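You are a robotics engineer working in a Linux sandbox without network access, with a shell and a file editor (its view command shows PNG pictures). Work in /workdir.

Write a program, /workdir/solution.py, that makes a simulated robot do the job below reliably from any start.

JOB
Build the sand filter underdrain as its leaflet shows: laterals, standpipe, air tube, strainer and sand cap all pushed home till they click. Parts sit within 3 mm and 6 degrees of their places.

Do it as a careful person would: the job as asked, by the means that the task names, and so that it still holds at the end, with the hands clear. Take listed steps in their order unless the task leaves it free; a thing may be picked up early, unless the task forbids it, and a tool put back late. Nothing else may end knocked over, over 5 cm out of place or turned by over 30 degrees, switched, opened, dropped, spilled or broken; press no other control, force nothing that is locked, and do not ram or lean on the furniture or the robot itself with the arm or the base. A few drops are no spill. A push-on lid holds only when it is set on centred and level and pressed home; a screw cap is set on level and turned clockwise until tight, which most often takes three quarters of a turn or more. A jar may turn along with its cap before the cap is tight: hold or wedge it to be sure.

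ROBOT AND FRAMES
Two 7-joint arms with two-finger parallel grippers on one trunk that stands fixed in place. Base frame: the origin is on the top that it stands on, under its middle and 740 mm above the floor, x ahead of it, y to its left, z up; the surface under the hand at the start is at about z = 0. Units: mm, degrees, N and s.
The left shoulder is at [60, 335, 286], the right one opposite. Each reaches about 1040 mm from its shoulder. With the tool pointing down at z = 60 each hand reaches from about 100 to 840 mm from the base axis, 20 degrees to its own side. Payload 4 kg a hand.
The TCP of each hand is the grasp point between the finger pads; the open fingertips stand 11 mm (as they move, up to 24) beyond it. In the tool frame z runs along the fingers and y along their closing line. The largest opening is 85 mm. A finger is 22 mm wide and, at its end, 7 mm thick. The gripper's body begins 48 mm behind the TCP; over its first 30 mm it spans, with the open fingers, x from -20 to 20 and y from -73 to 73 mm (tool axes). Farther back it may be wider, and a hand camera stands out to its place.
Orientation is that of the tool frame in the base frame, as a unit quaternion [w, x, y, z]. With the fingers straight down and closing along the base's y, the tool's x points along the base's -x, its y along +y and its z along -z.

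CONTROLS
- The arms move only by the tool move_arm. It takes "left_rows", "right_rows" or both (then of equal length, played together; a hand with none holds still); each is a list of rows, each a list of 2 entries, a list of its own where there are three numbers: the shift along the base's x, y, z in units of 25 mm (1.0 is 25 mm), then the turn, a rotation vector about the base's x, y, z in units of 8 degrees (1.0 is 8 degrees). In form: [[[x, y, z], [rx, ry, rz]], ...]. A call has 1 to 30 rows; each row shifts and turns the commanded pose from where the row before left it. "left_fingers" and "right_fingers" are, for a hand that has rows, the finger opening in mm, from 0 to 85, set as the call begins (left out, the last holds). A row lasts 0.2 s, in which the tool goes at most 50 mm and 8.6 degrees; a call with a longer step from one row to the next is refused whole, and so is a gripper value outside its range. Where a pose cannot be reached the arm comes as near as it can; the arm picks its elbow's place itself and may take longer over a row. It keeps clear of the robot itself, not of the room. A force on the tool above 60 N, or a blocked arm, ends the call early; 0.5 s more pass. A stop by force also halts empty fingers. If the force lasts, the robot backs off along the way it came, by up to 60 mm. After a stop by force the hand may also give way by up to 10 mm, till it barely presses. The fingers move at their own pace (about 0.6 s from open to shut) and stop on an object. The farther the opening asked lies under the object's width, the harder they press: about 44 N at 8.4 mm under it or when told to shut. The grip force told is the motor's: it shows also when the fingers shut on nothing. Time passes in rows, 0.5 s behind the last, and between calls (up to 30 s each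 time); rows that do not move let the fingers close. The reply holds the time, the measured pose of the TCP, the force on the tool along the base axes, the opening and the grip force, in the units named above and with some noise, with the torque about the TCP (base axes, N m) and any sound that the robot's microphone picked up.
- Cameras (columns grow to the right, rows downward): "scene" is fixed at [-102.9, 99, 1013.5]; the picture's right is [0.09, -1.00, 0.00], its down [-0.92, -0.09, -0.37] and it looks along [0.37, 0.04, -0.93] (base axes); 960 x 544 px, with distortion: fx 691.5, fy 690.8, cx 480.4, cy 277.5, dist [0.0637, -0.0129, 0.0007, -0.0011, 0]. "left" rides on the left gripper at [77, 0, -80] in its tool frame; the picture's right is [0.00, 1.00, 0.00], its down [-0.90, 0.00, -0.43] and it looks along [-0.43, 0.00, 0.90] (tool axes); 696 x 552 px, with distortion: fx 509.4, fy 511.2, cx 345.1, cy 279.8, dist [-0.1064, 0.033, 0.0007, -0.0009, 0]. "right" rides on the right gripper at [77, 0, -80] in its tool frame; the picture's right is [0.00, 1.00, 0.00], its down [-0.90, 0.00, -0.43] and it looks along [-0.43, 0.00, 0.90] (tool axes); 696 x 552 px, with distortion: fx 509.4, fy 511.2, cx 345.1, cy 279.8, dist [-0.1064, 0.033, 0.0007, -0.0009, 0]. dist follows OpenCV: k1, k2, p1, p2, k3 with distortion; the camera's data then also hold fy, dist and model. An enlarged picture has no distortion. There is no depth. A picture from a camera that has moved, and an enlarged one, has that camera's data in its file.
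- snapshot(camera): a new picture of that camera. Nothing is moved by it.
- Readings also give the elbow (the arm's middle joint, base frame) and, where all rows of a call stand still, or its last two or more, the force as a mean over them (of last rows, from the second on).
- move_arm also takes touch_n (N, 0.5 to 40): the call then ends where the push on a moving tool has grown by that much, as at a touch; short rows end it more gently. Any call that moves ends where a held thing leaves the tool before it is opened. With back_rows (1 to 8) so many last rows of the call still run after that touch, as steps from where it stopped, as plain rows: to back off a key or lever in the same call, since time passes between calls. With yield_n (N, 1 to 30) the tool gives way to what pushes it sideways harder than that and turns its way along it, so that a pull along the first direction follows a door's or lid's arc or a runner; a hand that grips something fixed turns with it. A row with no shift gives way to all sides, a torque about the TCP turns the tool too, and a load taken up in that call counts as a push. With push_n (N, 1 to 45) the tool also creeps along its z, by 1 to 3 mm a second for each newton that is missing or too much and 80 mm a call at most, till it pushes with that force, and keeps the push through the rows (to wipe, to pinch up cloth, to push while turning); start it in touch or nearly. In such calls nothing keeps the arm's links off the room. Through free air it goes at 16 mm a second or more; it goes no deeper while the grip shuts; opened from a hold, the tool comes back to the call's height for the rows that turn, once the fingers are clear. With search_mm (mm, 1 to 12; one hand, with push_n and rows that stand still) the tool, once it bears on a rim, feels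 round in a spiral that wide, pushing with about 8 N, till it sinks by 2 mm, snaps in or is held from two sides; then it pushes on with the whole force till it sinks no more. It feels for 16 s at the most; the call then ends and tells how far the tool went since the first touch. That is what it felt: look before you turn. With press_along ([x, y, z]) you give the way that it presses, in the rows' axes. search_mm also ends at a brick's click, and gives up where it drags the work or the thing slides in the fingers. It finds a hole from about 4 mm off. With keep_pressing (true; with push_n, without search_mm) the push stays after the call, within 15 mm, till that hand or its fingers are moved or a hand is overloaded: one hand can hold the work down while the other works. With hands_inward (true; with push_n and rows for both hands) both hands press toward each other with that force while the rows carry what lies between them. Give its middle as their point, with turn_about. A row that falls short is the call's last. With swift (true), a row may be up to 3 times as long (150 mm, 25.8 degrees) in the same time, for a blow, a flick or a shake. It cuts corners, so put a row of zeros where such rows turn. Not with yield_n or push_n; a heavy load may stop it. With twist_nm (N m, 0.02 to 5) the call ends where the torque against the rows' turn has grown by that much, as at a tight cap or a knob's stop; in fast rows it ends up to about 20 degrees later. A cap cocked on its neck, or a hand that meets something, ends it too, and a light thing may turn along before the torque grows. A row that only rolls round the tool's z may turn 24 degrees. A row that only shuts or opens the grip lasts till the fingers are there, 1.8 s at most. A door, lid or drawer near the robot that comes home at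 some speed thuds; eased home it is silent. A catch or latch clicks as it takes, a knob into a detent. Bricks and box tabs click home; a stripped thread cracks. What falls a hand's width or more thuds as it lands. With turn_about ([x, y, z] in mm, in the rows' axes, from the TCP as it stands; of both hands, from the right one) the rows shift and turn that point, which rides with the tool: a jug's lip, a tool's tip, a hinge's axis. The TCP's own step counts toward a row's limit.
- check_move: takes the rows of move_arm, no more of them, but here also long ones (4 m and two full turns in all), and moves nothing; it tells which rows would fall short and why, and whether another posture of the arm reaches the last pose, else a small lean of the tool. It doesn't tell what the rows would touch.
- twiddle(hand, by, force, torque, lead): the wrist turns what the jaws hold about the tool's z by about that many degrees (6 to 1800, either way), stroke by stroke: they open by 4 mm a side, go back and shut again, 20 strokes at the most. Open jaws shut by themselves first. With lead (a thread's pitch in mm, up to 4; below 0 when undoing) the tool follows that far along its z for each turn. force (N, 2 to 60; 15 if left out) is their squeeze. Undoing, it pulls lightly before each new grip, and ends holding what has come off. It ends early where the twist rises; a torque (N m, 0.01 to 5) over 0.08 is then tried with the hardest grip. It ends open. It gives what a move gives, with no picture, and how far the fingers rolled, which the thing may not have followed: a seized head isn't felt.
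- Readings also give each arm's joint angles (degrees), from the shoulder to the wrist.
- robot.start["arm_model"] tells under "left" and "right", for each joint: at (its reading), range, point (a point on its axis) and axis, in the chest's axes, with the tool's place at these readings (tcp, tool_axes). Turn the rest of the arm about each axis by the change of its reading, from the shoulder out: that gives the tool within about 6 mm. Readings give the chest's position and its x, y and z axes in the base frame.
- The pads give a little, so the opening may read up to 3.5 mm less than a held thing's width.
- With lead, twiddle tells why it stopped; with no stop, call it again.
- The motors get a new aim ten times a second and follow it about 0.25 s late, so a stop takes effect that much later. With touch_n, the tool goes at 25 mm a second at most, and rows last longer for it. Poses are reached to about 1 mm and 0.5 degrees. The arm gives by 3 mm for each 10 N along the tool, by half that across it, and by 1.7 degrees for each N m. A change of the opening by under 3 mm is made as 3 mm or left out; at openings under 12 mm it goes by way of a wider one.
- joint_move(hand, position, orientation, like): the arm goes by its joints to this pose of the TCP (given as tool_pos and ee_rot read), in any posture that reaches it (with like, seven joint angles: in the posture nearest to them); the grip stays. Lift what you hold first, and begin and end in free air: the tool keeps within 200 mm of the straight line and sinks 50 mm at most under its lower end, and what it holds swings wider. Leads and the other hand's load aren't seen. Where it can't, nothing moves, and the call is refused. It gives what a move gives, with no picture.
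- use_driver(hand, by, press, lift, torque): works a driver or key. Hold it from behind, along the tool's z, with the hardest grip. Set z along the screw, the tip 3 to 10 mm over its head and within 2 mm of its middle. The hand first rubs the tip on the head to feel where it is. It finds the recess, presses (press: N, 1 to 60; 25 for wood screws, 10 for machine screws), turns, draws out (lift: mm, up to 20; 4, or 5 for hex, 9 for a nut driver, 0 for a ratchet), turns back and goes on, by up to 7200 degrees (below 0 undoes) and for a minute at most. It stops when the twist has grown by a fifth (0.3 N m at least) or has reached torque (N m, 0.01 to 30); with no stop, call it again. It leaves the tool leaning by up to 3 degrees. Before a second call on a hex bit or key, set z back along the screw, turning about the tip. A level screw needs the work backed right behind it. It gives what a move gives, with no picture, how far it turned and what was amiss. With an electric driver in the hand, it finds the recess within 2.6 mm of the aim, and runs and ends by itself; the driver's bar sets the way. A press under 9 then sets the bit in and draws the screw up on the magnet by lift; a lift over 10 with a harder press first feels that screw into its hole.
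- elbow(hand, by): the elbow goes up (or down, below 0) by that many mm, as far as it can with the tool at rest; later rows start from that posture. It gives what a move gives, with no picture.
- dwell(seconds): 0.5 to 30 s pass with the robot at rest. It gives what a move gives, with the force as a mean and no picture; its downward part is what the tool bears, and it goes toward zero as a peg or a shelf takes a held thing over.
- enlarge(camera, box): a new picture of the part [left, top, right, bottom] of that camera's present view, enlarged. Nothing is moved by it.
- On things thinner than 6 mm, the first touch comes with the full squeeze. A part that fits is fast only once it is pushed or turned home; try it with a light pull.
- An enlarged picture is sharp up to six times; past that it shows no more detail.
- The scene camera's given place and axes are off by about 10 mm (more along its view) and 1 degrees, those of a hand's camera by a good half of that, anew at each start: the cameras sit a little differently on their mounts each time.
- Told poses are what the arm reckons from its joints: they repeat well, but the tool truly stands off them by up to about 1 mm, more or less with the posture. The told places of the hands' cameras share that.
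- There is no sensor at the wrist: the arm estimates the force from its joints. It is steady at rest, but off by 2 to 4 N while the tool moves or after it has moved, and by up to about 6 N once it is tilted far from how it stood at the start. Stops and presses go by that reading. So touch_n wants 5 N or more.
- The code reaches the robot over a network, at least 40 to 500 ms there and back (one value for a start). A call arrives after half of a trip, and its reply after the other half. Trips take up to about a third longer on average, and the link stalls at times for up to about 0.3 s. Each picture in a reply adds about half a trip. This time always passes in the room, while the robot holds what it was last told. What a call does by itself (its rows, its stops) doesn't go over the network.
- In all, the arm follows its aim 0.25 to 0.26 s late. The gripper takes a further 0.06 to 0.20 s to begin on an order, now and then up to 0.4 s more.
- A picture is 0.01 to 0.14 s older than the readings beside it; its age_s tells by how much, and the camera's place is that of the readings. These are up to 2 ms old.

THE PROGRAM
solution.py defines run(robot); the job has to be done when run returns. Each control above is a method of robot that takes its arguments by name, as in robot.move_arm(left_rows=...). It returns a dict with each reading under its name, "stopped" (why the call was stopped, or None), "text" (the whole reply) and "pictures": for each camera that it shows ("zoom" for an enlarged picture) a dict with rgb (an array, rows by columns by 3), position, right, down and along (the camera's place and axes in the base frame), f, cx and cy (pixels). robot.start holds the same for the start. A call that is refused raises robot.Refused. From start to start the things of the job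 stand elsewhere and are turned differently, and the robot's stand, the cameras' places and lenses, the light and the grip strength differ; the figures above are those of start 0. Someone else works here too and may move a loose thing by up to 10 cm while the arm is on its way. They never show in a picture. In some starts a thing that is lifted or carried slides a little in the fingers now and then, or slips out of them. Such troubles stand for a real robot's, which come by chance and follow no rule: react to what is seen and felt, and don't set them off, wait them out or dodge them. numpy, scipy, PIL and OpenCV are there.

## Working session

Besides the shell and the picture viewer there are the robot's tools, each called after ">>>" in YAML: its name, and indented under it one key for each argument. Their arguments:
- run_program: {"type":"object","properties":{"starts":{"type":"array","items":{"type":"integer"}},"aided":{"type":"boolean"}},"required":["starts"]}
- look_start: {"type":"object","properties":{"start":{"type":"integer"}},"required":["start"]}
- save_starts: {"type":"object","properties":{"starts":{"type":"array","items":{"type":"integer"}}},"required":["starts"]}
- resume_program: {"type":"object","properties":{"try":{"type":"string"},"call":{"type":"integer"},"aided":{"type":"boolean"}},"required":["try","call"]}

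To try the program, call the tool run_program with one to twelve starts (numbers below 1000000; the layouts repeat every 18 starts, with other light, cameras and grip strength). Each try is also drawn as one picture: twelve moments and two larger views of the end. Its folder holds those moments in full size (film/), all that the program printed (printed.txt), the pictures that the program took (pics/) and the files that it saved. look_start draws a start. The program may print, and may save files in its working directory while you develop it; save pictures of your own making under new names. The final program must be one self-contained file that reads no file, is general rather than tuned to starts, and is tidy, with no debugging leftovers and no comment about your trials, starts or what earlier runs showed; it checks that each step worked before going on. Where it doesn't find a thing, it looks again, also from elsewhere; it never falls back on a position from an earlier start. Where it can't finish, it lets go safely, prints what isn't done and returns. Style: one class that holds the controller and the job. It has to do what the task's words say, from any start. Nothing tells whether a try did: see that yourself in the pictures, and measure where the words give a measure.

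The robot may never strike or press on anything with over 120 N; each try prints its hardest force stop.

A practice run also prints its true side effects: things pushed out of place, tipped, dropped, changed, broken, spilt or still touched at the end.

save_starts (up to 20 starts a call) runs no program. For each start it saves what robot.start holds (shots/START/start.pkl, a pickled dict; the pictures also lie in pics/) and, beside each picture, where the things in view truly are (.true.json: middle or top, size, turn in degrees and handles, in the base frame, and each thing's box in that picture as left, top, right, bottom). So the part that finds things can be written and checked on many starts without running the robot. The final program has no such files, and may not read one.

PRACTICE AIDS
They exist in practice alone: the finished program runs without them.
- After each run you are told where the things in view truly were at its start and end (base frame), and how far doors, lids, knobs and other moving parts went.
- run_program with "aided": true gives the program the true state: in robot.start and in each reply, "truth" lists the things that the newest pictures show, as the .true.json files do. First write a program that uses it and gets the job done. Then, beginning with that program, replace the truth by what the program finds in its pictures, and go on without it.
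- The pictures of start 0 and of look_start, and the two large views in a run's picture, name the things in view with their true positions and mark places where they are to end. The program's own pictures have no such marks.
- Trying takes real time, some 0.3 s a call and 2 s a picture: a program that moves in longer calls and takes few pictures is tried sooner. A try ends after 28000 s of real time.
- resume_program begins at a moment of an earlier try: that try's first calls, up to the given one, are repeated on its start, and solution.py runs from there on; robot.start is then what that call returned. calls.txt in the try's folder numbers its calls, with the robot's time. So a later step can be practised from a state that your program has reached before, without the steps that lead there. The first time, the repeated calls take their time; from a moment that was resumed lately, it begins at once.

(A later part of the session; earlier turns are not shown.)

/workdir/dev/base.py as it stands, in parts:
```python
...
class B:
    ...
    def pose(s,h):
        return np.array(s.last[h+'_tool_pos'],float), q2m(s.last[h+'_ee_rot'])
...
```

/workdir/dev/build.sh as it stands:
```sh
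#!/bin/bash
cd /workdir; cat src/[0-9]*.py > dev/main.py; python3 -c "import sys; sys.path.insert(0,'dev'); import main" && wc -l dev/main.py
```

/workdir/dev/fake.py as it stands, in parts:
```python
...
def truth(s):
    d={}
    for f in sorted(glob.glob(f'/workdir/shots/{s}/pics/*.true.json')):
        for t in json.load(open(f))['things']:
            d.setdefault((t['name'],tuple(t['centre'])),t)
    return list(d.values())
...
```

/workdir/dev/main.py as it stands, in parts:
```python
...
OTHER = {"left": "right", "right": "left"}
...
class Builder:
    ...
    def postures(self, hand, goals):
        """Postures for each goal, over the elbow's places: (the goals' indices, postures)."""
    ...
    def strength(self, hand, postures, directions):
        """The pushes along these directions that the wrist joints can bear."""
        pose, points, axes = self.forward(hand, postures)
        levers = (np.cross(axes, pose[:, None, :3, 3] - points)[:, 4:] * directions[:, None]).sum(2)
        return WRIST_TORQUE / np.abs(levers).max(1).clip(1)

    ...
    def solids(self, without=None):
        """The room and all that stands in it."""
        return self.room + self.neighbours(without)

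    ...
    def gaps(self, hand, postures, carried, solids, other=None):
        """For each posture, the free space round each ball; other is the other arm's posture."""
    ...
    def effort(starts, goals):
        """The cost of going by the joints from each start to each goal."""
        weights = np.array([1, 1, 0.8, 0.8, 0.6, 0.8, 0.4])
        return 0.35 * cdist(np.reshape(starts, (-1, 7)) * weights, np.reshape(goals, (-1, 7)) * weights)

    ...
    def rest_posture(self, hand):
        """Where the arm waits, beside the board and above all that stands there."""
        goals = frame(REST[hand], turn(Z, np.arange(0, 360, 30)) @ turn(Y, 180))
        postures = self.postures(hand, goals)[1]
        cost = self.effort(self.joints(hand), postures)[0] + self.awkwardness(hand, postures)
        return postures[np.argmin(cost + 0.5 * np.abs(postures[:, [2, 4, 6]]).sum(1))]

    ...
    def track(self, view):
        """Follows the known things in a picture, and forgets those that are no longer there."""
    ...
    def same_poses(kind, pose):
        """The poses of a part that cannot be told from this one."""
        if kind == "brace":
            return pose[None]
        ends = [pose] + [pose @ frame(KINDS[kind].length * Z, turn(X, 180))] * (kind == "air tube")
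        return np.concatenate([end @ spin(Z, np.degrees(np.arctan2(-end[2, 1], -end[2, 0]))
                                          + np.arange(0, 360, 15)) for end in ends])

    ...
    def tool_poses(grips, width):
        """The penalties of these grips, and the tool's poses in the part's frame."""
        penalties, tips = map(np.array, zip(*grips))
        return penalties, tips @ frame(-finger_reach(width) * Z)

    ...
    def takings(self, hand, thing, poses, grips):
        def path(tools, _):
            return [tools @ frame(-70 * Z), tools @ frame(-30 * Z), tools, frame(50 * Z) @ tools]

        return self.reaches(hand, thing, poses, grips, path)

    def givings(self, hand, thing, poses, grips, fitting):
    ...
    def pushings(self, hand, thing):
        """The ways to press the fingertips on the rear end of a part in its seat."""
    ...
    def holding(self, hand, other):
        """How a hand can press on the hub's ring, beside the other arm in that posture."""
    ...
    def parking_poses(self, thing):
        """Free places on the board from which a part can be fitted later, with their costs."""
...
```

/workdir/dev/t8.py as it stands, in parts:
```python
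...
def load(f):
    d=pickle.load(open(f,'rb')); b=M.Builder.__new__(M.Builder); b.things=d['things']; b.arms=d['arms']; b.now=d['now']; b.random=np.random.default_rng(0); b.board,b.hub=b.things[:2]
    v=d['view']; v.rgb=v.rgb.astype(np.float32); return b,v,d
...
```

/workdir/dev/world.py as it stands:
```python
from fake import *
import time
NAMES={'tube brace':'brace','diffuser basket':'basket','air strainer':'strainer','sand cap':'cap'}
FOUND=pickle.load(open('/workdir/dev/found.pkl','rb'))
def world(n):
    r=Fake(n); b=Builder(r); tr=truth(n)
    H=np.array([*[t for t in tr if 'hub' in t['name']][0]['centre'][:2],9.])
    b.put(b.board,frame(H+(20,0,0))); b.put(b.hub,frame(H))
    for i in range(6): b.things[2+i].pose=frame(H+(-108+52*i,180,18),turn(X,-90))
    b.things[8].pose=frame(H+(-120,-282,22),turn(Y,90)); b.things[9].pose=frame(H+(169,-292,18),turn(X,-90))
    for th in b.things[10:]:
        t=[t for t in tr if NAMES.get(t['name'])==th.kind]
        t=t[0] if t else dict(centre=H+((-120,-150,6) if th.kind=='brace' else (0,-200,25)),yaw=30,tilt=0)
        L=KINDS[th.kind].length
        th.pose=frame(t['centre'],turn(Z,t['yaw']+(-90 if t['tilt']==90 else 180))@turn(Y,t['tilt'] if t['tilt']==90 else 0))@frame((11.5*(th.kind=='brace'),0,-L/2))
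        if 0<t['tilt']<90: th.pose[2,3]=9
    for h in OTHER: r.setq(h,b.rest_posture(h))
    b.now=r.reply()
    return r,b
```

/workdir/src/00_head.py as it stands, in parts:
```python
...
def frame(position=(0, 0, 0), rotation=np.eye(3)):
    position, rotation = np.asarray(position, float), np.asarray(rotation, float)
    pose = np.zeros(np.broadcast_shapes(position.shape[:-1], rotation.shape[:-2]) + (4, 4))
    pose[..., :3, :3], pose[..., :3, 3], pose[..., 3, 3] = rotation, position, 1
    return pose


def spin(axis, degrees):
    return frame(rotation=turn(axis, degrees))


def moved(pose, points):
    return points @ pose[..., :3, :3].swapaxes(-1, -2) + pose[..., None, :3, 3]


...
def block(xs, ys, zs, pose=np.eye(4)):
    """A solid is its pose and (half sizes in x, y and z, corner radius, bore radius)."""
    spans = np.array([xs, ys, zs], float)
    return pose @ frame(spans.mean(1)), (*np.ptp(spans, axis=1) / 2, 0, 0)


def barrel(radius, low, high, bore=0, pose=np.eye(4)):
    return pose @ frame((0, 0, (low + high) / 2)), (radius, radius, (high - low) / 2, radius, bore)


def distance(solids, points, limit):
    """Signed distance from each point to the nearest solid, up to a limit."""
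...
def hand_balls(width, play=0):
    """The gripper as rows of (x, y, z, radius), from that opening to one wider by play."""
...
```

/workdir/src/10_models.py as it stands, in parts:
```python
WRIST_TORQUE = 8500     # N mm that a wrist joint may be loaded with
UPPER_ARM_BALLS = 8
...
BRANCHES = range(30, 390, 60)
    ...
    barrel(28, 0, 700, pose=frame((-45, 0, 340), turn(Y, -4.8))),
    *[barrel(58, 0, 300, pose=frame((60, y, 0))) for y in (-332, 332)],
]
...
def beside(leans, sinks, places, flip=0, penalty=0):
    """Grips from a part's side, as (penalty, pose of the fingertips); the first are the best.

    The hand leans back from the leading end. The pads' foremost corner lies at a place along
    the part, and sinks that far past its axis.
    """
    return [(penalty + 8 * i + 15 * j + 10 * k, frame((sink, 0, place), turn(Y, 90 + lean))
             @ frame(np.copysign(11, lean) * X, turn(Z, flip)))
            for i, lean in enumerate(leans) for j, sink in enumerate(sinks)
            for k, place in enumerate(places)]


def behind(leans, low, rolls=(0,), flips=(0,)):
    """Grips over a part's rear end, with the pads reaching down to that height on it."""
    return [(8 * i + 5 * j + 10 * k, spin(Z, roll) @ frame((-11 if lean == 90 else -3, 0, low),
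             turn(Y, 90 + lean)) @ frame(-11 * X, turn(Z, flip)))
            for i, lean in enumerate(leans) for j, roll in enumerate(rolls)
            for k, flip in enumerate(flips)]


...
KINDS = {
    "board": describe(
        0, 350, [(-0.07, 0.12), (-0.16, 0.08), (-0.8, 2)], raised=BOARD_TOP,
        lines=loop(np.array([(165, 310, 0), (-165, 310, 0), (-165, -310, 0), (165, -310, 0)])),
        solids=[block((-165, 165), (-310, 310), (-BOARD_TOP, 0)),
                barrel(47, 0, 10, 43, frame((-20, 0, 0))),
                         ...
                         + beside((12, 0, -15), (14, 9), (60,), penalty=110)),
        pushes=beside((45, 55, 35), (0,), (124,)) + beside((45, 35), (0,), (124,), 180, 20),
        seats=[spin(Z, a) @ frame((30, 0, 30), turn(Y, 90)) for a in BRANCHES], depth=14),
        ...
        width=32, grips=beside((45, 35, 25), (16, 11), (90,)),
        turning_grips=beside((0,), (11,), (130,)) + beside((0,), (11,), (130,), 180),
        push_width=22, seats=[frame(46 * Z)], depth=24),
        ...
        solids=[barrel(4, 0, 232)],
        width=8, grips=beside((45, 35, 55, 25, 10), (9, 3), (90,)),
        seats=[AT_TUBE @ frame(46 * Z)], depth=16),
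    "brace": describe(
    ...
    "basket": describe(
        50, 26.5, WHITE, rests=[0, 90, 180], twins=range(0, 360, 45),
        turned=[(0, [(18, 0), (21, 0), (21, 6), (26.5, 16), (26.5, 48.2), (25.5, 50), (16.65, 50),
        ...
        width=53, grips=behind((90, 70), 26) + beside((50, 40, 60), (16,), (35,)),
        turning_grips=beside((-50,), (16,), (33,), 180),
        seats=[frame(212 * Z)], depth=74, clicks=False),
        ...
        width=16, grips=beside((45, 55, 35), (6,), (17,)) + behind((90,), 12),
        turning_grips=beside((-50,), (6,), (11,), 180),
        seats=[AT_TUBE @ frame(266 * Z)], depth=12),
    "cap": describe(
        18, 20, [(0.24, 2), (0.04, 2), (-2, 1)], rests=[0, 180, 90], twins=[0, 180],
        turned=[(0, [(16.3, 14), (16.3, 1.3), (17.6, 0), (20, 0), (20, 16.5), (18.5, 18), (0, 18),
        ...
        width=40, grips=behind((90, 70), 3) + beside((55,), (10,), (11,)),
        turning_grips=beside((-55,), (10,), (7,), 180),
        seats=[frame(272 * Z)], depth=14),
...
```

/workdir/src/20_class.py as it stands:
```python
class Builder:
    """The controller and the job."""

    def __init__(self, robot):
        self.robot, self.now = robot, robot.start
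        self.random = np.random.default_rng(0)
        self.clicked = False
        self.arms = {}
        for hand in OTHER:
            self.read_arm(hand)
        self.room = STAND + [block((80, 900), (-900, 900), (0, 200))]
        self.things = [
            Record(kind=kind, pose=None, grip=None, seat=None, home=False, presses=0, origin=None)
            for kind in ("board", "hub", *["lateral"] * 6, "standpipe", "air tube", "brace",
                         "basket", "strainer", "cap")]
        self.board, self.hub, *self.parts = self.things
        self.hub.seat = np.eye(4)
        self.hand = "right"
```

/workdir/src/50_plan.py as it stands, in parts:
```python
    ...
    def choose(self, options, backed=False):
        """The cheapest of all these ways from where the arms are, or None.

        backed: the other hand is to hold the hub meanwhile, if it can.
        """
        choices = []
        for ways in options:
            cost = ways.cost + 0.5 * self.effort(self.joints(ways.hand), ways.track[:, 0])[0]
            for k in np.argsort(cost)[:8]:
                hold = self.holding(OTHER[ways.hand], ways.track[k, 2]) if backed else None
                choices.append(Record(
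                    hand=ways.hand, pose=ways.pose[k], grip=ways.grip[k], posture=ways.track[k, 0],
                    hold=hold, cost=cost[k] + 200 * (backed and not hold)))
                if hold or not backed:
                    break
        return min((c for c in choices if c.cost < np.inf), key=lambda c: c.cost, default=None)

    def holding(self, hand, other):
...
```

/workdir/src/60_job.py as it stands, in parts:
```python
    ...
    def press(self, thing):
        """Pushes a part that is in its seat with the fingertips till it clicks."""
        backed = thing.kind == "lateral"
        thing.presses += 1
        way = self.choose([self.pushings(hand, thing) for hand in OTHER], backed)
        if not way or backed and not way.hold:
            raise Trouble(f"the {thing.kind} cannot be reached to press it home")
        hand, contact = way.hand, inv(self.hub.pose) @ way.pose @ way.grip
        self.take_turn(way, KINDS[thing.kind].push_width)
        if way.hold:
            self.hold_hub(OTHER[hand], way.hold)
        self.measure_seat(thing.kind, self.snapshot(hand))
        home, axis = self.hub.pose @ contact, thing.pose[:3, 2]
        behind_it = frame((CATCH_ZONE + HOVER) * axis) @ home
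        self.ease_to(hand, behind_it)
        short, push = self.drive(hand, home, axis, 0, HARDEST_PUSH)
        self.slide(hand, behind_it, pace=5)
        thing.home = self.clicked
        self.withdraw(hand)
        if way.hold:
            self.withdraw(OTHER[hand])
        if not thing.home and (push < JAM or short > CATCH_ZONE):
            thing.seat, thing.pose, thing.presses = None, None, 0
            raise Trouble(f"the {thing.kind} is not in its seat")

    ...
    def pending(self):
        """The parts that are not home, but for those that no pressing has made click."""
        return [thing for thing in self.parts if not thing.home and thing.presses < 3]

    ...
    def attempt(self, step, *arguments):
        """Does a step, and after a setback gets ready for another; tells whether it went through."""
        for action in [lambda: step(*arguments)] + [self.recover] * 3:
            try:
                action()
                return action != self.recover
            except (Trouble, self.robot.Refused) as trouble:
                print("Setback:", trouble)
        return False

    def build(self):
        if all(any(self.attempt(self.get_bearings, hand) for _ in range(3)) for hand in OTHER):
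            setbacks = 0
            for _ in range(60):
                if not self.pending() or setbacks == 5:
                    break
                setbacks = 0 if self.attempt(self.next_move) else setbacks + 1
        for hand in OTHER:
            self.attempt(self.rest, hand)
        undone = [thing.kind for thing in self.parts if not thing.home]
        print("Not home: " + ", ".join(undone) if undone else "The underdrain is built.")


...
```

```bash
cd /workdir; python3 - <<'E'
p='src/10_models.py'; s=open(p).read()
s=s.replace("pushes=beside((45, 55, 35), (0,), (124,)) + beside((45, 35), (0,), (124,), 180, 20),","pushes=beside((45, 55, 35, 22, 10), (0,), (124,)) + beside((45, 30, 10), (0,), (124,), 180, 20),")
s=s.replace("""    *[barrel(58, 0, 300,""","""    block((-700, -70), (-5, 5), (0, 1000)),    # keeps the arms from going round behind the mast
    *[barrel(58, 0, 300,""")
s=s.replace("WRIST_TORQUE = 8500 ","WRIST_TORQUE = 8800 ")
open(p,'w').write(s)
p='src/50_plan.py'; s=open(p).read()
s=s.replace("""            for k in np.argsort(cost)[:8]:
""","""            for hand, posture in self.shunned if self.setbacks > 1 else ():
                cost += 200 * (hand == ways.hand) * np.exp(-self.effort(posture, ways.track[:, 0])[0] / 20)
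            for k in np.argsort(cost)[:8]:
""")
s=s.replace("""        return min((c for c in choices if c.cost < np.inf), key=lambda c: c.cost, default=None)
""","""        best = min((c for c in choices if c.cost < np.inf), key=lambda c: c.cost, default=None)
        if best:
            self.chosen = best.hand, best.posture
        return best
""")
s=s.replace("""        backed: the other hand is to hold the hub meanwhile, if it can.
""","""        backed: the other hand is to hold the hub meanwhile, if it can.
        Ways like those that have gone wrong time after time are avoided.
""")
open(p,'w').write(s)
p='src/20_class.py'; s=open(p).read()
s=s.replace("""        self.hand = "right"
""","""        self.hand = "right"
        self.setbacks, self.shunned, self.chosen = 0, [], None
""")
open(p,'w').write(s)
p='src/60_job.py'; s=open(p).read()
s=s.replace("""            setbacks = 0
            for _ in range(60):
                if not self.pending() or setbacks == 5:
                    break
                setbacks = 0 if self.attempt(self.next_move) else setbacks + 1
""","""            for _ in range(60):
                if not self.pending() or self.setbacks == 6:
                    break
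                if self.attempt(self.next_move):
                    self.setbacks, self.shunned = 0, []
                else:
                    self.setbacks += 1
""")
s=s.replace("""        for action in [lambda: step(*arguments)] + [self.recover] * 3:
            try:
""","""        for action in [lambda: step(*arguments)] + [self.recover] * 3:
            self.chosen = None
            try:
""").replace("""                print("Setback:", trouble)
""","""                print("Setback:", trouble)
                self.shunned += filter(None, [self.chosen])
""")
open(p,'w').write(s)
E
bash dev/build.sh; cd dev; python3 - <<'E'
from fake import *
for n in range(18):
    print(n,[t for t in truth(n) if 'hub' in t['name']][0]['centre'][:2],end='; ')
E
(OMP_NUM_THREADS=1 python3 p2.py 1 0 3 2 5 6 7 8 9 10 > /tmp/a.txt 2>&1 &  OMP_NUM_THREADS=1 python3 p2.py 1 1 4 11 12 13 14 15 16 17 > /tmp/b.txt 2>&1; wait); cat /tmp/a.txt /tmp/b.txt | sed 's/later://g; s/>P\[[^]]*\]/P/g' | cut -c1-470
```

```text
1518 dev/main.py
0 [320.0, 110.0]; 1 [320.0, 60.0]; 2 [270.0, 60.0]; 3 [320.0, 60.0]; 4 [270.0, 110.0]; 5 [270.0, 60.0]; 6 [320.0, 60.0]; 7 [270.0, 110.0]; 8 [270.0, 110.0]; 9 [270.0, 110.0]; 10 [320.0, 110.0]; 11 [320.0, 60.0]; 12 [270.0, 110.0]; 13 [270.0, 110.0]; 14 [270.0, 110.0]; 15 [320.0, 60.0]; 16 [270.0, 110.0]; 17 [320.0, 60.0]; 0 sim 1077 cpu 26 brace:r50/23P strai:r45/-19P cap:r70/-3P l45/94>30(50) p:l45>30(51) l45/123>90(65) p:l45>90(70) l45/133>270(54) p:l45>270(56) l35/153>210(51) p:l10>210(56) l35/164>330(48) p:r10>330(61) l-0/233>150(46) p:r45>150(49) stand:r45/92(58) p:r90(99) air t:r45/80(59) p:r90(99) brace:r50/103(52) baske:r90/60(99) strai:r90/51(99) p:r90(99) cap:r90/55(99) p:r90(99)
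3 sim 1088 cpu 22 strai:r35/82P l45/100>30(53) p:l35>30(52) l55/166>90(59) p:l45>90(68) l45/150>210(55) p:l10>210(57) l35/168>270(46) p:r45>270(58) l35/156>330(41) p:r35>330(51) r-15/198>150(49)WEAK p:r55>150(53) stand:r45/88(56) p:r90(99) air t:r45/72(53) p:r90(99) brace:l50/135(54) baske:r50/53(52) strai:r45/92(50) p:r90(99) cap:r70/70(87) p:r90(99)
2 sim 1111 cpu 27 baske:r50/-5P l45/112>30(52) p:l45>30(55) r-15/223>150(52)WEAK p:r10>150(47) l45/147>90(54) p:l45>90(57) l45/151>270(54) p:r45>270(55) l25/154>330(43) p:r35>330(55) l35/144>210(51) p:l10>210(51) stand:r45/91(53) p:r90(99) air t:r45/85(51) p:r90(99) brace:l90/27P brace:l50/90(54) baske:r50/55(53) strai:r35/168(48) p:r90(99) cap:r70/70(88) p:r90(99)
5 sim 37 cpu 6 baske:r50/-31P TROUBLE the strainer cannot be reached
6 sim 1145 cpu 23 brace:l50/14P l45/114>30(53) p:l35>30(52) l55/166>90(59) p:l45>90(68) l45/156>210(55) p:l10>210(57) l45/165>270(56) p:r45>270(58) l35/155>330(41) p:r35>330(51) r-15/199>150(49)WEAK p:r55>150(53) stand:r45/88(56) p:r90(99) air t:r45/72(53) p:r90(99) brace:l50/97(54) baske:r-50/24P baske:r50/88(52) strai:l45/90(54) p:r90(99) cap:r70/60(87) p:r90(99)
7 sim 1203 cpu 30 baske:r50/-39P strai:r-50/42P cap:r70/9P l45/101>30(50) p:l45>30(52) l45/152>90(58) p:l45>90(65) l45/153>270(56) p:l45>270(54) l45/157>330(48) p:r35>330(54) l25/159>210(51) p:r10>210(86) r-15/210>150(49)WEAK p:l45>150(58) stand:r45/89(57) p:r90(99) air t:r45/87(48) p:r90(99) brace:l90/45P brace:r50/96(54) baske:r50/60(51) strai:r45/107(51) p:r90(99) cap:r90/57(99) p:r90(99)
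/workdir/dev/p2.py:12: RuntimeWarning: invalid value encountered in arcsin
  if not th: log.append(f"p:{hand[0]}{np.degrees(np.arcsin(-b.tool(hand)[:3,2]@axis)):.0f}")
8 sim 1037 cpu 27 brace:r90/33P strai:r45/20P cap:r70/10P l45/101>30(50) p:l45>30(52) l45/152>90(58) p:l45>90(65) l45/155>270(55) p:l45>270(54) l45/157>330(48) p:r35>330(54) r-15/201>150(49)WEAK p:l45>150(58) l-0/230>210(91)WEAK p:r10>210(85) stand:r45/89(57) p:r90(99) air t:r45/87(48) p:r90(99) brace:r50/92(56) baske:r50/52(51) strai:r90/48(99) p:rnan(99) cap:r90/57(99) p:r90(99)
9 sim 1176 cpu 33 brace:r90/12P baske:r50/-54P strai:r35/37P cap:r70/12P l45/100>30(50) p:l45>30(52) l45/151>90(58) p:l45>90(65) l45/152>270(55) p:l45>270(54) l45/157>330(48) p:r35>330(54) l25/159>210(51) p:r10>210(86) r-15/210>150(49)WEAK p:l45>150(58) stand:r45/89(57) p:r90(99) air t:r45/87(48) p:rnan(99) brace:r50/116(54) baske:r50/58(51) strai:r45/103(51) p:r90(99) cap:r90/55(99) p:r90(99)
10 sim 1162 cpu 29 brace:r90/39P baske:r50/-59P l45/94>30(50) p:l45>30(51) l45/123>90(65) p:l45>90(70) l45/133>270(54) p:l45>270(56) l35/154>210(51) p:l10>210(56) l35/150>330(48) p:r45>330(57) l-0/232>150(46) p:r45>150(49) stand:r45/92(58) p:r90(99) air t:r45/78(59) p:r90(99) brace:r50/89(56) baske:r50/54(53) strai:r-50/37P strai:l45/95(55) p:r90(99) cap:r70/65(85) p:r90(99)
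1 sim 1110 cpu 31 brace:r90/10P baske:r50/-55P strai:r45/-11P cap:r70/-5P l45/100>30(53) p:l35>30(52) l55/166>90(59) p:l45>90(68) l45/152>210(55) p:l10>210(57) l45/164>270(56) p:r45>270(58) l35/155>330(41) p:r35>330(51) r-15/199>150(49)WEAK p:r55>150(53) stand:r45/88(56) p:r90(99) air t:r45/72(53) p:r90(99) brace:r50/115(55) baske:r50/58(52) strai:r90/48(99) p:r90(99) cap:r90/55(99) p:r90(99)
4 sim 1167 cpu 33 brace:r90/22P baske:r50/-45P strai:l45/16P cap:r70/19P l45/100>30(50) p:l45>30(52) l45/151>90(58) p:l45>90(65) l45/152>270(55) p:l45>270(54) l45/157>330(48) p:r35>330(54) l25/159>210(51) p:r10>210(86) r-15/210>150(49)WEAK p:l45>150(58) stand:r45/89(57) p:r90(99) air t:r45/87(48) p:r90(99) brace:r50/116(54) baske:r50/58(51) strai:r90/48(99) p:r90(99) cap:r90/57(99) p:r90(99)
11 sim 970 cpu 25 baske:r50/-40P cap:r70/5P l45/100>30(53) p:l35>30(52) l55/166>90(59) p:l45>90(68) l45/150>210(55) p:l10>210(57) l45/165>270(56) p:r45>270(58) l35/155>330(41) p:r35>330(51) r-15/199>150(49)WEAK p:r55>150(53) stand:r45/88(56) p:r90(99) air t:r45/72(53) p:r90(99) brace:r50/93(60) baske:l50/62(60) TROUBLE the strainer cannot be reached
NOWAY ['next_move', 'press', 'take_turn', 'travel'] left [[ -44.   18.    0.   67.   -0.   94.   14.]
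 [ 142.   49.    0.  138.   35.   54. -130.]] [40.  29.3] [ 0 17] [[380.  640.  400. ]
 [107.8 183.4  96.5]] [[ 0.   0.  -1. ]
 [ 0.9  0.1 -0.5]] other [-22.  13.   0.  75.  -0.  92.  -8.] [ 440. -480.  400.]
[ 40.   40.   40.   40.   40.   40.   40.   40.   40.   40.   40.   30.7  23.3  28.7  10.2 -53.4 -52.1  -6.8  24.   29.3]
12 sim 761 cpu 23 brace:r90/15P baske:r50/6P strai:r45/29P l45/114>30(50) p:l45>30(52) l45/177>330(48) p:r35>330(54) l45/145>270(55) p:l45>270(54) l25/191>210(51) p:r10>210(86) r-15/199>90(59)WEAK p:l45>90(59) r-15/218>150(49)WEAK TROUBLE the left arm finds no free way
13 sim 1194 cpu 30 baske:r90/-34P strai:r35/57P l45/100>30(50) p:l45>30(52) l45/151>90(58) p:l45>90(65) l45/153>270(56) p:l45>270(54) l45/157>330(48) p:r35>330(54) l25/159>210(51) p:r10>210(86) r-15/211>150(49)WEAK p:l45>150(58) stand:r45/89(57) p:r90(99) air t:r45/87(48) p:r90(99) brace:l90/35P brace:r50/94(56) baske:r50/61(51) strai:r45/103(51) p:r90(99) cap:r70/74(89) p:r90(99)
14 sim 1033 cpu 26 brace:l90/15P strai:r45/8P cap:r70/-29P l45/99>30(50) p:l45>30(52) l45/151>90(58) p:l45>90(65) l45/152>270(55) p:l45>270(54) l45/157>330(48) p:r35>330(54) l25/159>210(51) p:r10>210(86) r-15/210>150(49)WEAK p:l45>150(58) stand:r45/89(57) p:r90(99) air t:r45/87(48) p:r90(99) brace:r50/92(54) TROUBLE the basket cannot be reached
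15 sim 1091 cpu 21 brace:r90/36P l45/100>30(53) p:l35>30(52) l55/166>90(59) p:l45>90(68) l45/150>210(55) p:l10>210(57) l45/165>270(56) p:r45>270(58) l35/155>330(41) p:r35>330(51) r-15/199>150(49)WEAK p:r55>150(53) stand:r45/88(56) p:r90(99) air t:r35/153(43) p:r90(99) brace:r50/88(60) baske:l50/61(60) strai:l45/98(53) p:r90(99) cap:r70/75(87) p:r90(99)
NOWAY ['next_move', 'press', 'take_turn', 'travel'] left [[ -44.   18.    0.   67.   -0.   94.   14.]
 [ 142.   49.    0.  138.   35.   54. -130.]] [40.  29.3] [ 0 17] [[380.  640.  400. ]
 [107.8 183.4  96.5]] [[-0.  -0.  -1. ]
 [ 0.9  0.1 -0.5]] other [-22.  13.   0.  75.  -0.  92.  -8.] [ 440. -480.  400.]
[ 40.   40.   40.   40.   40.   40.   40.   40.   40.   40.   40.   30.8  23.4  28.8  10.3 -53.4 -52.1  -6.8  24.   29.3]
16 sim 751 cpu 24 brace:r90/17P baske:r90/-5P cap:r70/9P l45/114>30(50) p:l45>30(52) l45/177>330(48) p:r35>330(54) l45/145>270(55) p:l45>270(54) l25/191>210(51) p:r10>210(86) r-15/199>90(59)WEAK p:l45>90(58) r-15/218>150(49)WEAK TROUBLE the left arm finds no free way
/workdir/dev/p2.py:12: RuntimeWarning: invalid value encountered in arcsin
  if not th: log.append(f"p:{hand[0]}{np.degrees(np.arcsin(-b.tool(hand)[:3,2]@axis)):.0f}")
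17 sim 1097 cpu 22 brace:r90/42P l45/100>30(53) p:l35>30(52) l55/166>90(59) p:l45>90(68) l45/150>210(55) p:l10>210(57) l45/165>270(56) p:r45>270(58) l35/155>330(41) p:r35>330(51) r-15/199>150(49)WEAK p:r55>150(53) stand:r45/88(56) p:r90(99) air t:r45/72(53) p:r90(99) brace:r50/88(60) baske:l50/62(60) strai:l35/149(46) p:rnan(99) cap:r70/71(87) p:rnan(99)
```

```bash
cd /workdir/dev; cat > p3.py <<'E'
from world import *
import sys
for n in map(int,sys.argv[1:]):
    r,b=world(n); b.__dict__.update(pickle.load(open(f'/tmp/tr{n}.pkl','rb'))); print('==',n,'hub',b.hub.pose[:2,3])
    for t in b.parts[8:]:
        if t.seat is None: print(t.kind,moved(t.pose,Z[None]*KINDS[t.kind].length/2)[0],t.pose[:3,2].round(2))
    th=[t for t in b.parts if t.kind==('basket' if n==14 else 'strainer')][0]; sh=KINDS[th.kind]
    pen,grips=b.tool_poses([*sh.grips,*sh.turning_grips],sh.width); starts=b.same_poses(th.kind,th.pose)
    goals,pp=b.parking_poses(th); print('goals',len(goals),np.sort(pp)[:5])
    for h in OTHER:
        tk=b.takings(h,th,starts,grips); print(h,'take',np.bincount(tk.choice,minlength=len(grips)),'give',np.bincount(b.givings(h,th,goals,grips,False).choice,minlength=len(grips)))
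    balls=hand_balls(sh.width,14)
    for g in grips:
        T=starts@g; gaps=(distance(b.solids(th),moved(T,balls[:,:3]),balls[:,3]+20)-balls[:,3]); k=gaps.min(1).argmax(); print('  best gap',gaps[k].min().round(1),balls[gaps[k].argmin()],T[k,:3,2].round(2))
E
python3 p3.py 5 11 14
```

```text
== 5 hub [270.  60.]
brace [140.3  59.3  15. ] [0. 0. 1.]
basket [ 350.  -130.    34.5] [-0. -0.  1.]
strainer [167. 138.  17.] [-0.5  0.9  0. ]
cap [ 242. -129.   18.] [0. 0. 1.]
goals 120 [-94.3 -94.3 -94.3 -94.3 -94.3]
left take [0 0 0 0 0] give [546 611 665 870 300]
right take [0 0 0 0 0] give [597 579 680 890 215]
  best gap -6.6 [ -8.  -18.5  20.8   4. ] [ 0.  -0.8 -0.6]
  best gap -9.3 [-4. 24. 13.  5.] [ 0.7 -0.6 -0.4]
  best gap -2.4 [ -8.  -18.5  20.8   4. ] [ 0.1 -0.6 -0.8]
  best gap -63.0 [   0.    0. -160.   46.] [ 0.5 -0.9 -0. ]
  best gap -2.4 [ -8.  -18.5  20.8   4. ] [-0.2  0.8 -0.6]
== 11 hub [320.  60.]
strainer [479. 209.  17.] [ 0.8 -0.6  0. ]
cap [240.  190.   18.5] [-0.  0.  1.]
goals 120 [-96.3 -96.1 -95.8 -95.7 -95.6]
left take [0 0 0 0 0] give [ 574  681  646 1245  223]
right take [0 0 0 0 0] give [ 465  540  563 1141  174]
  best gap -12.7 [ -42.    0. -102.   28.] [-0.3  0.8 -0.5]
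  best gap -34.5 [ -42.    0. -102.   28.] [-0.4  0.8 -0.4]
  best gap -2.4 [ -8.  -18.5  20.8   4. ] [-0.3  0.5 -0.8]
  best gap -138.0 [   0.    0. -195.   46.] [-0.8  0.6 -0. ]
  best gap 2.4 [ -8.  -18.5  20.8   4. ] [ 0.6 -0.5 -0.6]
== 14 hub [270. 110.]
basket [ 67. 101.  25.] [-1.  -0.2  0. ]
strainer [350.  240.   22.5] [ 0. -0.  1.]
cap [350.  -40.   18.5] [-0. -0.  1.]
goals 118 [-92.5 -90.5 -88.9 -86.8 -82.6]
left take [0 0 0 0 0 0] give [906 783 589 486 600 192]
right take [0 0 0 0 0 0] give [1106  711  477  376  538  116]
  best gap -32.7 [ -42.    0. -102.   28.] [ 1.   0.2 -0. ]
  best gap -10.6 [ -8.  -52.5 -28.1  11. ] [ 0.9 -0.  -0.3]
  best gap -6.5 [ -8.   52.5 -28.1  11. ] [ 0.8 -0.  -0.6]
  best gap 0.2 [ -8.  -37.   17.7   4. ] [ 0.7 -0.1 -0.7]
  best gap -7.7 [ -8.  -37.   17.7   4. ] [ 0.9 -0.1 -0.4]
  best gap 0.2 [-8.  37.  17.7  4. ] [-0.7 -0.3 -0.6]
```

```bash
cd /workdir/dev; cat >> p3.py <<'E'
        P=moved(T[k],balls[gaps[k].argmin(),:3][None]); S=b.solids(th); j=np.argmin([distance([s],P,100)[0] for s in S]); print('     at',P[0],'solid',j,S[j][0][:3,3],S[j][1], 'tool y',T[k,:3,1].round(2))
E
python3 p3.py 5 14 | grep -A1 best | cut -c1-170 | sed -n '1,2p;5,6p;9,10p;16,24p'
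```

```text
  best gap -6.6 [ -8.  -18.5  20.8   4. ] [ 0.  -0.8 -0.6]
     at [178.7 148.6   6.4] solid 14 [290.   60.    4.5] (np.float64(165.0), np.float64(310.0), np.float64(4.5), 0, 0) tool y [-0.8 -0.4  0.5]
  best gap -2.4 [ -8.  -18.5  20.8   4. ] [ 0.1 -0.6 -0.8]
     at [181.  148.9  10.6] solid 14 [290.   60.    4.5] (np.float64(165.0), np.float64(310.0), np.float64(4.5), 0, 0) tool y [-0.9 -0.4  0.3]
  best gap -2.4 [ -8.  -18.5  20.8   4. ] [-0.2  0.8 -0.6]
     at [152.6 127.8  10.6] solid 14 [290.   60.    4.5] (np.float64(165.0), np.float64(310.0), np.float64(4.5), 0, 0) tool y [0.9 0.4 0.3]
  best gap -6.5 [ -8.   52.5 -28.1  11. ] [ 0.8 -0.  -0.6]
     at [29.2 48.3 55.8] solid 1 [ 0.   0.  27.5] (52, 52, 27.5, 52, 0) tool y [ 0.1 -0.9  0.3]
  best gap 0.2 [ -8.  -37.   17.7   4. ] [ 0.7 -0.1 -0.7]
     at [ 52.2 131.8   4.2] solid 0 [ 300.    0. -100.] (np.float64(1200.0), np.float64(1500.0), np.float64(100.0), 0, 0) tool y [ 0.1 -0.9  0.3]
  best gap -7.7 [ -8.  -37.   17.7   4. ] [ 0.9 -0.1 -0.4]
     at [ 51.8 125.1  -3.7] solid 0 [ 300.    0. -100.] (np.float64(1200.0), np.float64(1500.0), np.float64(100.0), 0, 0) tool y [ 0.1 -0.9  0.5]
  best gap 0.2 [-8.  37.  17.7  4. ] [-0.7 -0.3 -0.6]
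     at [ 54.5 132.2   4.2] solid 0 [ 300.    0. -100.] (np.float64(1200.0), np.float64(1500.0), np.float64(100.0), 0, 0) tool y [-0.1  0.9 -0.3]
```

```bash
cd /workdir; python3 - <<'E'
p='src/10_models.py'; s=open(p).read()
s=s.replace("""    The hand leans back from the leading end. The pads' foremost corner lies at a place along
""","""    The hand leans back from the leading end. The pads' deepest corner lies at a place along
""")
s=s.replace('''def behind(leans, low, rolls=(0,), flips=(0,)):
    """Grips over a part's rear end, with the pads reaching down to that height on it."""
    return [(8 * i + 5 * j + 10 * k, spin(Z, roll) @ frame((-11 if lean == 90 else -3, 0, low),
''','''def astride(middle, sink):
    """Grips across a part, with any lean and the camera on either side."""
    return [grip for flip in (180, 0) for lean, shift in ((-50, -1), (0, 11), (-25, -5), (25, 5), (50, 1))
            for grip in beside((lean,), (sink,), (middle + shift,), flip, 5 * (flip == 0))]


def behind(leans, low, rolls=(0,), flips=(0,), before=3):
    """Grips over a part's rear end; the pads' lowest corner is at that height, before the axis."""
    return [(8 * i + 5 * j + 10 * k, spin(Z, roll) @ frame((-11 if lean == 90 else -before, 0, low),
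''')
s=s.replace("pushes=beside((45, 55, 35, 22, 10), (0,), (124,)) + beside((45, 30, 10), (0,), (124,), 180, 20),","turning_grips=astride(68, 9), pushes=behind((45, 55, 35, 22, 10), 124, flips=(0, 180), before=0),")
s=s.replace("turning_grips=beside((0,), (11,), (130,)) + beside((0,), (11,), (130,), 180),","turning_grips=astride(120, 11),")
s=s.replace("(9, 3), (90,)),\n","(9, 3), (90,)), turning_grips=astride(116, 3),\n")
s=s.replace("turning_grips=beside((-50,), (16,), (33,), 180),","turning_grips=astride(34, 16),")
s=s.replace("turning_grips=beside((-50,), (6,), (11,), 180),","turning_grips=astride(12, 6),")
s=s.replace("turning_grips=beside((-55,), (10,), (7,), 180),","turning_grips=astride(8, 10),").replace("rests=[0, 180, 90]","rests=[0, 90, 180]")
open(p,'w').write(s)
p='src/60_job.py'; s=open(p).read()
s=s.replace("        thing.presses += 1\n","").replace("        thing.home = self.clicked\n","        thing.home, thing.presses = self.clicked, thing.presses + 1\n")
open(p,'w').write(s)
E
bash dev/build.sh; cd dev; sed -i 's/np.arcsin(-b.tool(hand)\[:3,2\]@axis)/np.arcsin(np.clip(-b.tool(hand)[:3,2]@axis,-1,1))/; s/except Trouble as e: log.append(.TROUBLE .+str(e));\(.*\); break/except Trouble as e: log.append("TROUBLE "+str(e));\1; b.setbacks+=2; b.shunned+=[b.chosen]; assert b.setbacks<7\n        else: b.setbacks,b.shunned=0,[]/' p2.py
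(OMP_NUM_THREADS=1 python3 p2.py 1 0 5 14 2 > /tmp/a.txt 2>&1 &  OMP_NUM_THREADS=1 python3 p2.py 1 11 12 4 1 > /tmp/b.txt 2>&1; wait); cat /tmp/a.txt /tmp/b.txt | sed 's/later://g; s/>P\[[^]]*\]/P/g' | cut -c1-470 | grep -E "sim|Error"
```

```text
1523 dev/main.py
0 sim 1072 cpu 26 brace:r50/23P strai:r45/-19P cap:r70/-3P l45/94>30(50) p:l22>30(49) l45/123>90(65) p:l45>90(91) l45/133>270(54) p:l45>270(54) l35/153>210(51) p:l10>210(51) l35/164>330(48) p:r10>330(60) l-0/233>150(46) p:r45>150(47) stand:r45/92(58) p:r90(99) air t:r45/80(59) p:r90(99) brace:r50/103(52) baske:r90/60(99) strai:r90/51(99) p:r90(99) cap:r90/55(99) p:r90(99)
5 sim 1135 cpu 25 baske:r50/-31P strai:r-0/6P cap:l70/-16P l45/127>30(52) p:l22>30(51) r-15/223>150(52)WEAK p:r10>150(47) l45/145>90(54) p:l45>90(60) l45/151>270(54) p:r10>270(52) l35/141>330(44) p:r22>330(50) l35/144>210(51) p:l10>210(41) stand:r45/91(53) p:r90(99) air t:r45/84(51) p:r90(99) brace:l50/110(61) baske:r50/59(53) strai:r45/95(53) p:r90(99) cap:r70/76(87) p:r90(99)
RuntimeError: the basket cannot be reached
AssertionError
11 sim 1092 cpu 31 baske:r50/-40P cap:r70/5P l45/100>30(53) p:l35>30(51) l55/166>90(59) p:l45>90(66) l45/150>210(55) p:l35>210(50) l45/168>270(56) p:r22>270(55) l35/155>330(41) p:r10>330(62) r-15/199>150(49)WEAK p:r55>150(50) stand:r45/88(56) p:r90(99) air t:r45/72(53) p:r90(99) brace:r50/93(60) baske:l50/62(60) strai:l-0/4P strai:l45/77(54) p:r90(99) cap:r90/55(99) p:r90(99)
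12 sim 1145 cpu 30 brace:r90/15P baske:r50/6P strai:l25/15P l45/129>30(50) p:l22>30(52) l45/177>330(48) p:r10>330(70) l45/145>270(55) p:l45>270(52) l25/191>210(51) p:l10>210(42) r-15/207>90(59)WEAK p:l45>90(64) r-15/218>150(49)WEAK p:l45>150(57) stand:r45/89(57) p:r90(99) air t:r45/87(48) p:r90(99) brace:r50/116(54) baske:r90/50(99) strai:l45/103(51) p:r90(99) cap:r70/77(85) p:r90(99)
4 sim 1163 cpu 34 brace:r90/22P baske:r50/-45P strai:l25/9P cap:r70/19P l45/99>30(50) p:l22>30(52) l45/151>90(58) p:l45>90(64) l45/152>270(55) p:l45>270(52) l45/157>330(48) p:r10>330(70) l25/159>210(51) p:l10>210(42) r-15/218>150(49)WEAK TROUBLE the left arm finds no free way p:l45>150(75) stand:r45/89(57) p:r90(99) air t:r45/87(48) p:r90(99) brace:r50/116(54) baske:r50/58(51) strai:r45/103(51) p:r90(99) cap:r90/57(99) p:r90(99)
1 sim 1096 cpu 35 brace:r90/10P baske:r50/-55P strai:r45/-11P cap:r70/-5P l45/100>30(53) p:l35>30(51) l55/166>90(59) p:l45>90(66) l45/152>210(55) p:l10>210(53) l45/164>270(56) p:r22>270(55) l35/155>330(41) p:r10>330(62) r-15/199>150(49)WEAK p:r55>150(50) stand:r45/88(56) p:r90(99) air t:r45/72(53) p:r90(99) brace:r50/115(55) baske:r50/58(52) strai:r90/48(99) p:r90(99) cap:r90/55(99) p:r90(99)
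```

```bash
cd /workdir/dev; cat > p4.py <<'E'
from world import *
r,b=world(14); b.__dict__.update(pickle.load(open('/tmp/tr14.pkl','rb')))
th=[t for t in b.parts if t.kind=='basket'][0]; sh=KINDS['basket']; print([t for t in truth(14) if 'basket' in t['name']][0])
pen,grips=b.tool_poses([*sh.grips,*sh.turning_grips],sh.width); starts=b.same_poses(th.kind,th.pose); balls=hand_balls(sh.width,14); S=b.solids(th)
for g in grips[2:]:
    out=[]
    for T in starts[[0,1,-1]]@g:
        gaps=distance(S,moved(T,balls[:,:3]),balls[:,3]+20)-balls[:,3]; j=np.argmin([distance([s],moved(T,balls[gaps.argmin(),:3][None]),100)[0] for s in S])
        o=f'{gaps.min():5.1f} b{balls[gaps.argmin(),2]:4.0f} s{j:2d}'
        for h in OTHER:
            q=b.postures(h,T[None])[1]; o+=f' {h[0]}{len(q)}:'+(f'{b.gaps(h,q,balls[balls[:,3]>20],S,b.rest_posture(OTHER[h])).min(1).max():4.0f}' if len(q) else '    ')
        out.append(o)
    print((starts[0]@g)[:3,2].round(1),(starts[0]@g)[:3,0].round(1),' | '.join(out))
E
python3 p4.py
```

```text
{'name': 'diffuser basket', 'centre': [67.0, 101.0, 25.0], 'size': [53.0, 50.0, 50.0], 'yaw': -81.0, 'tilt': 90, 'foot_top_z': [0.0, 50.0]}
[ 0.8  0.1 -0.6] [0.6 0.1 0.8] -11.3 b -28 s 1 l23:   0 r18: -22 |  -6.5 b -28 s 1 l19:  21 r20:   0 | -27.8 b-155 s 4 l23: -52 r19: -52
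[ 0.6  0.1 -0.8] [0.8 0.1 0.6]  -9.7 b -80 s 3 l23:   7 r24:  -8 |   0.2 b  18 s 0 l20:  32 r20:   9 | -26.2 b-155 s 4 l22: -56 r19: -56
[ 0.9  0.1 -0.5] [0.5 0.1 0.9] -14.9 b -28 s 1 l17:  -5 r19: -20 | -11.2 b -28 s 1 l15:  10 r20: -20 | -30.3 b-195 s 3 l14: -46 r19: -46
[-0.8 -0.1 -0.6] [-0.6 -0.1  0.8] -26.5 b-195 s48 l21: -44 r18: -44 |   0.2 b  18 s 0 l23:   2 r20: -12 | -26.8 b-195 s48 l18: -41 r17: -41
[-0. -0. -1.] [-1.  -0.2  0. ]  -0.7 b -80 s 3 l0:     r25:  12 |  -0.9 b  18 s 0 l0:     r25:  35 | -23.8 b-155 s 4 l23: -24 r20: -24
[-0.4 -0.1 -0.9] [-0.9 -0.1  0.4]   9.2 b  18 s 0 l0:     r22:  -8 |  -0.0 b  18 s 0 l0:     r24:  37 |  -0.0 b  18 s 0 l20:  12 r23:  12
[ 0.4  0.1 -0.9] [-0.9 -0.1 -0.4]  -6.6 b -80 s 3 l22:   6 r25:  -7 |  -0.0 b  18 s 0 l0:     r24:  34 | -30.7 b-195 s 4 l22: -54 r19: -54
[ 0.8  0.1 -0.6] [-0.6 -0.1 -0.8] -12.1 b-155 s 3 l23: -12 r18: -22 |  -6.5 b -28 s 1 l19:   3 r20:   1 | -22.7 b-160 s 3 l23: -52 r20: -52
[-0.8 -0.1 -0.6] [ 0.6  0.1 -0.8] -26.5 b-195 s48 l21: -44 r18: -44 | -22.7 b-155 s48 l24: -23 r20: -23 | -26.8 b-195 s48 l18: -41 r17: -40
[-0. -0. -1.] [ 1.   0.2 -0. ]  -0.7 b -80 s 3 l0:     r25:  23 |  -0.9 b  18 s 0 l0:     r25:  35 | -18.0 b -80 s 3 l23:   1 r20:   1
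[-0.4 -0.1 -0.9] [ 0.9  0.1 -0.4]   9.2 b  18 s 0 l0:     r22:  -8 |  -0.0 b  18 s 0 l0:     r24:  17 |  -0.0 b  18 s 0 l20:  12 r23:  13
[ 0.4  0.1 -0.9] [0.9 0.1 0.4]  -6.6 b -80 s 3 l22:   6 r25:  -7 |  -0.0 b  18 s 0 l0:     r24:  39 | -30.7 b-195 s 4 l22: -54 r19: -54
[ 0.8  0.1 -0.6] [0.6 0.1 0.8] -11.3 b -28 s 1 l23:   0 r18: -22 |  -6.5 b -28 s 1 l19:  21 r20:   0 | -27.8 b-155 s 4 l23: -52 r19: -52
```

View /workdir/shots/14/pics/000_scene.png

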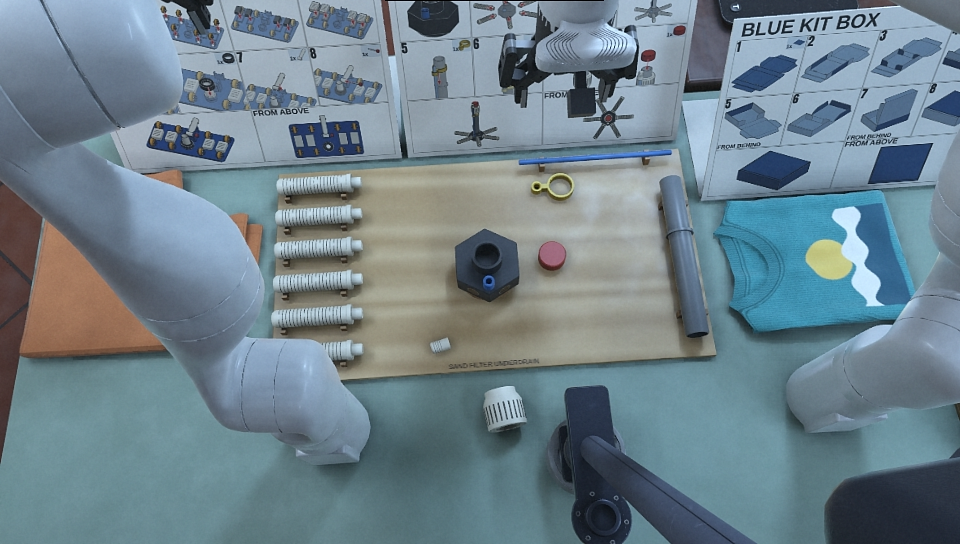

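```bash
cd /workdir; sed -i 's/astride(34, 16)/astride(34, 10)/' src/10_models.py; bash dev/build.sh; cd dev; cat > p5.py <<'E'
from world import *
for n in (4,2,0,1):
    r,b=world(n)
    for t in b.parts[8:]: t.pose=None
    for t,s in zip(b.parts[:6],KINDS['lateral'].seats): t.seat=s; t.pose=b.hub.pose@s
    for t,a in zip(b.parts[:6],BRANCHES):
        if a not in (150,210): continue
        o=f'{b.hub.pose[:2,3]} {a}'
        for h in OTHER:
            w=b.pushings(h,t)
            if not len(w.cost): continue
            st=b.strength(h,w.track[:,2],w.pose[:,:3,2]); o+=f' | {h} n{len(st)} max{st.max():.0f}:'
            for k in np.argsort(w.cost)[[0,3,10][:1+2*(len(st)>10)]]: o+=f' c{w.cost[k]:.0f} s{st[k]:.0f} l{np.degrees(np.arcsin(-w.grip[k,2,2])):.0f} {"H" if b.holding(OTHER[h],w.track[k,2]) else "-"};'
            o+=f' {w.track[np.argmin(w.cost),2].round().astype(int)}'
        print(o)
E
python3 p5.py
```

```text
1523 dev/main.py
[270. 110.] 150 | left n65 max95: c78 s57 l45 H; c98 s73 l45 H; c117 s52 l55 H; [ 145   59    3  138   37   44 -135] | right n110 max48: c132 s48 l45 H; c173 s48 l45 H; c251 s42 l45 H; [ 89  76 -46  83  90 106 148]
[270. 110.] 210 | left n75 max42: c252 s42 l10 H; c321 s39 l10 H; c365 s39 l10 -; [ 82  36   1 113   5  48  66] | right n1 max37: c411 s37 l10 H; [ 28  67 -85 138  97  67  38]
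[270.  60.] 150 | left n52 max90: c78 s61 l45 H; c87 s66 l45 H; c109 s61 l45 H; [ 137   58    3  132   42   51 -131] | right n142 max54: c91 s47 l10 H; c109 s54 l45 H; c164 s44 l45 H; [  88   43    0   94   11   49 -126]
[270.  60.] 210 | left n90 max43: c257 s41 l10 H; c291 s39 l10 H; c339 s37 l10 H; [  64   44  -29  103   25   59 -135]
[320. 110.] 150 | right n115 max47: c138 s47 l45 H; c213 s47 l45 H; c279 s41 l45 H; [ 83  75 -46  87  93 104 148]
[320. 110.] 210 | left n195 max546: c52 s51 l10 H; c102 s49 l35 H; c192 s546 l10 H; [  80   30    2  126   18   29 -124] | right n46 max75: c58 s74 l10 H; c98 s75 l10 H; c179 s50 l10 H; [ 80  29   2 126  20  19 -67]
[320.  60.] 150 | left n20 max103: c117 s63 l35 H; c150 s103 l45 H; c191 s88 l45 H; [139  56  28 136  30  34  79] | right n124 max53: c92 s53 l45 H; c97 s50 l55 H; c130 s50 l55 H; [ 82  73 -47  97  91 105 139]
[320.  60.] 210 | left n230 max172: c44 s53 l10 H; c57 s50 l35 H; c102 s53 l10 H; [  81   33    1  117   16   34 -123] | right n62 max86: c71 s64 l10 H; c81 s64 l10 H; c120 s86 l10 H; [  48   32  -37  134   67   29 -112]
```

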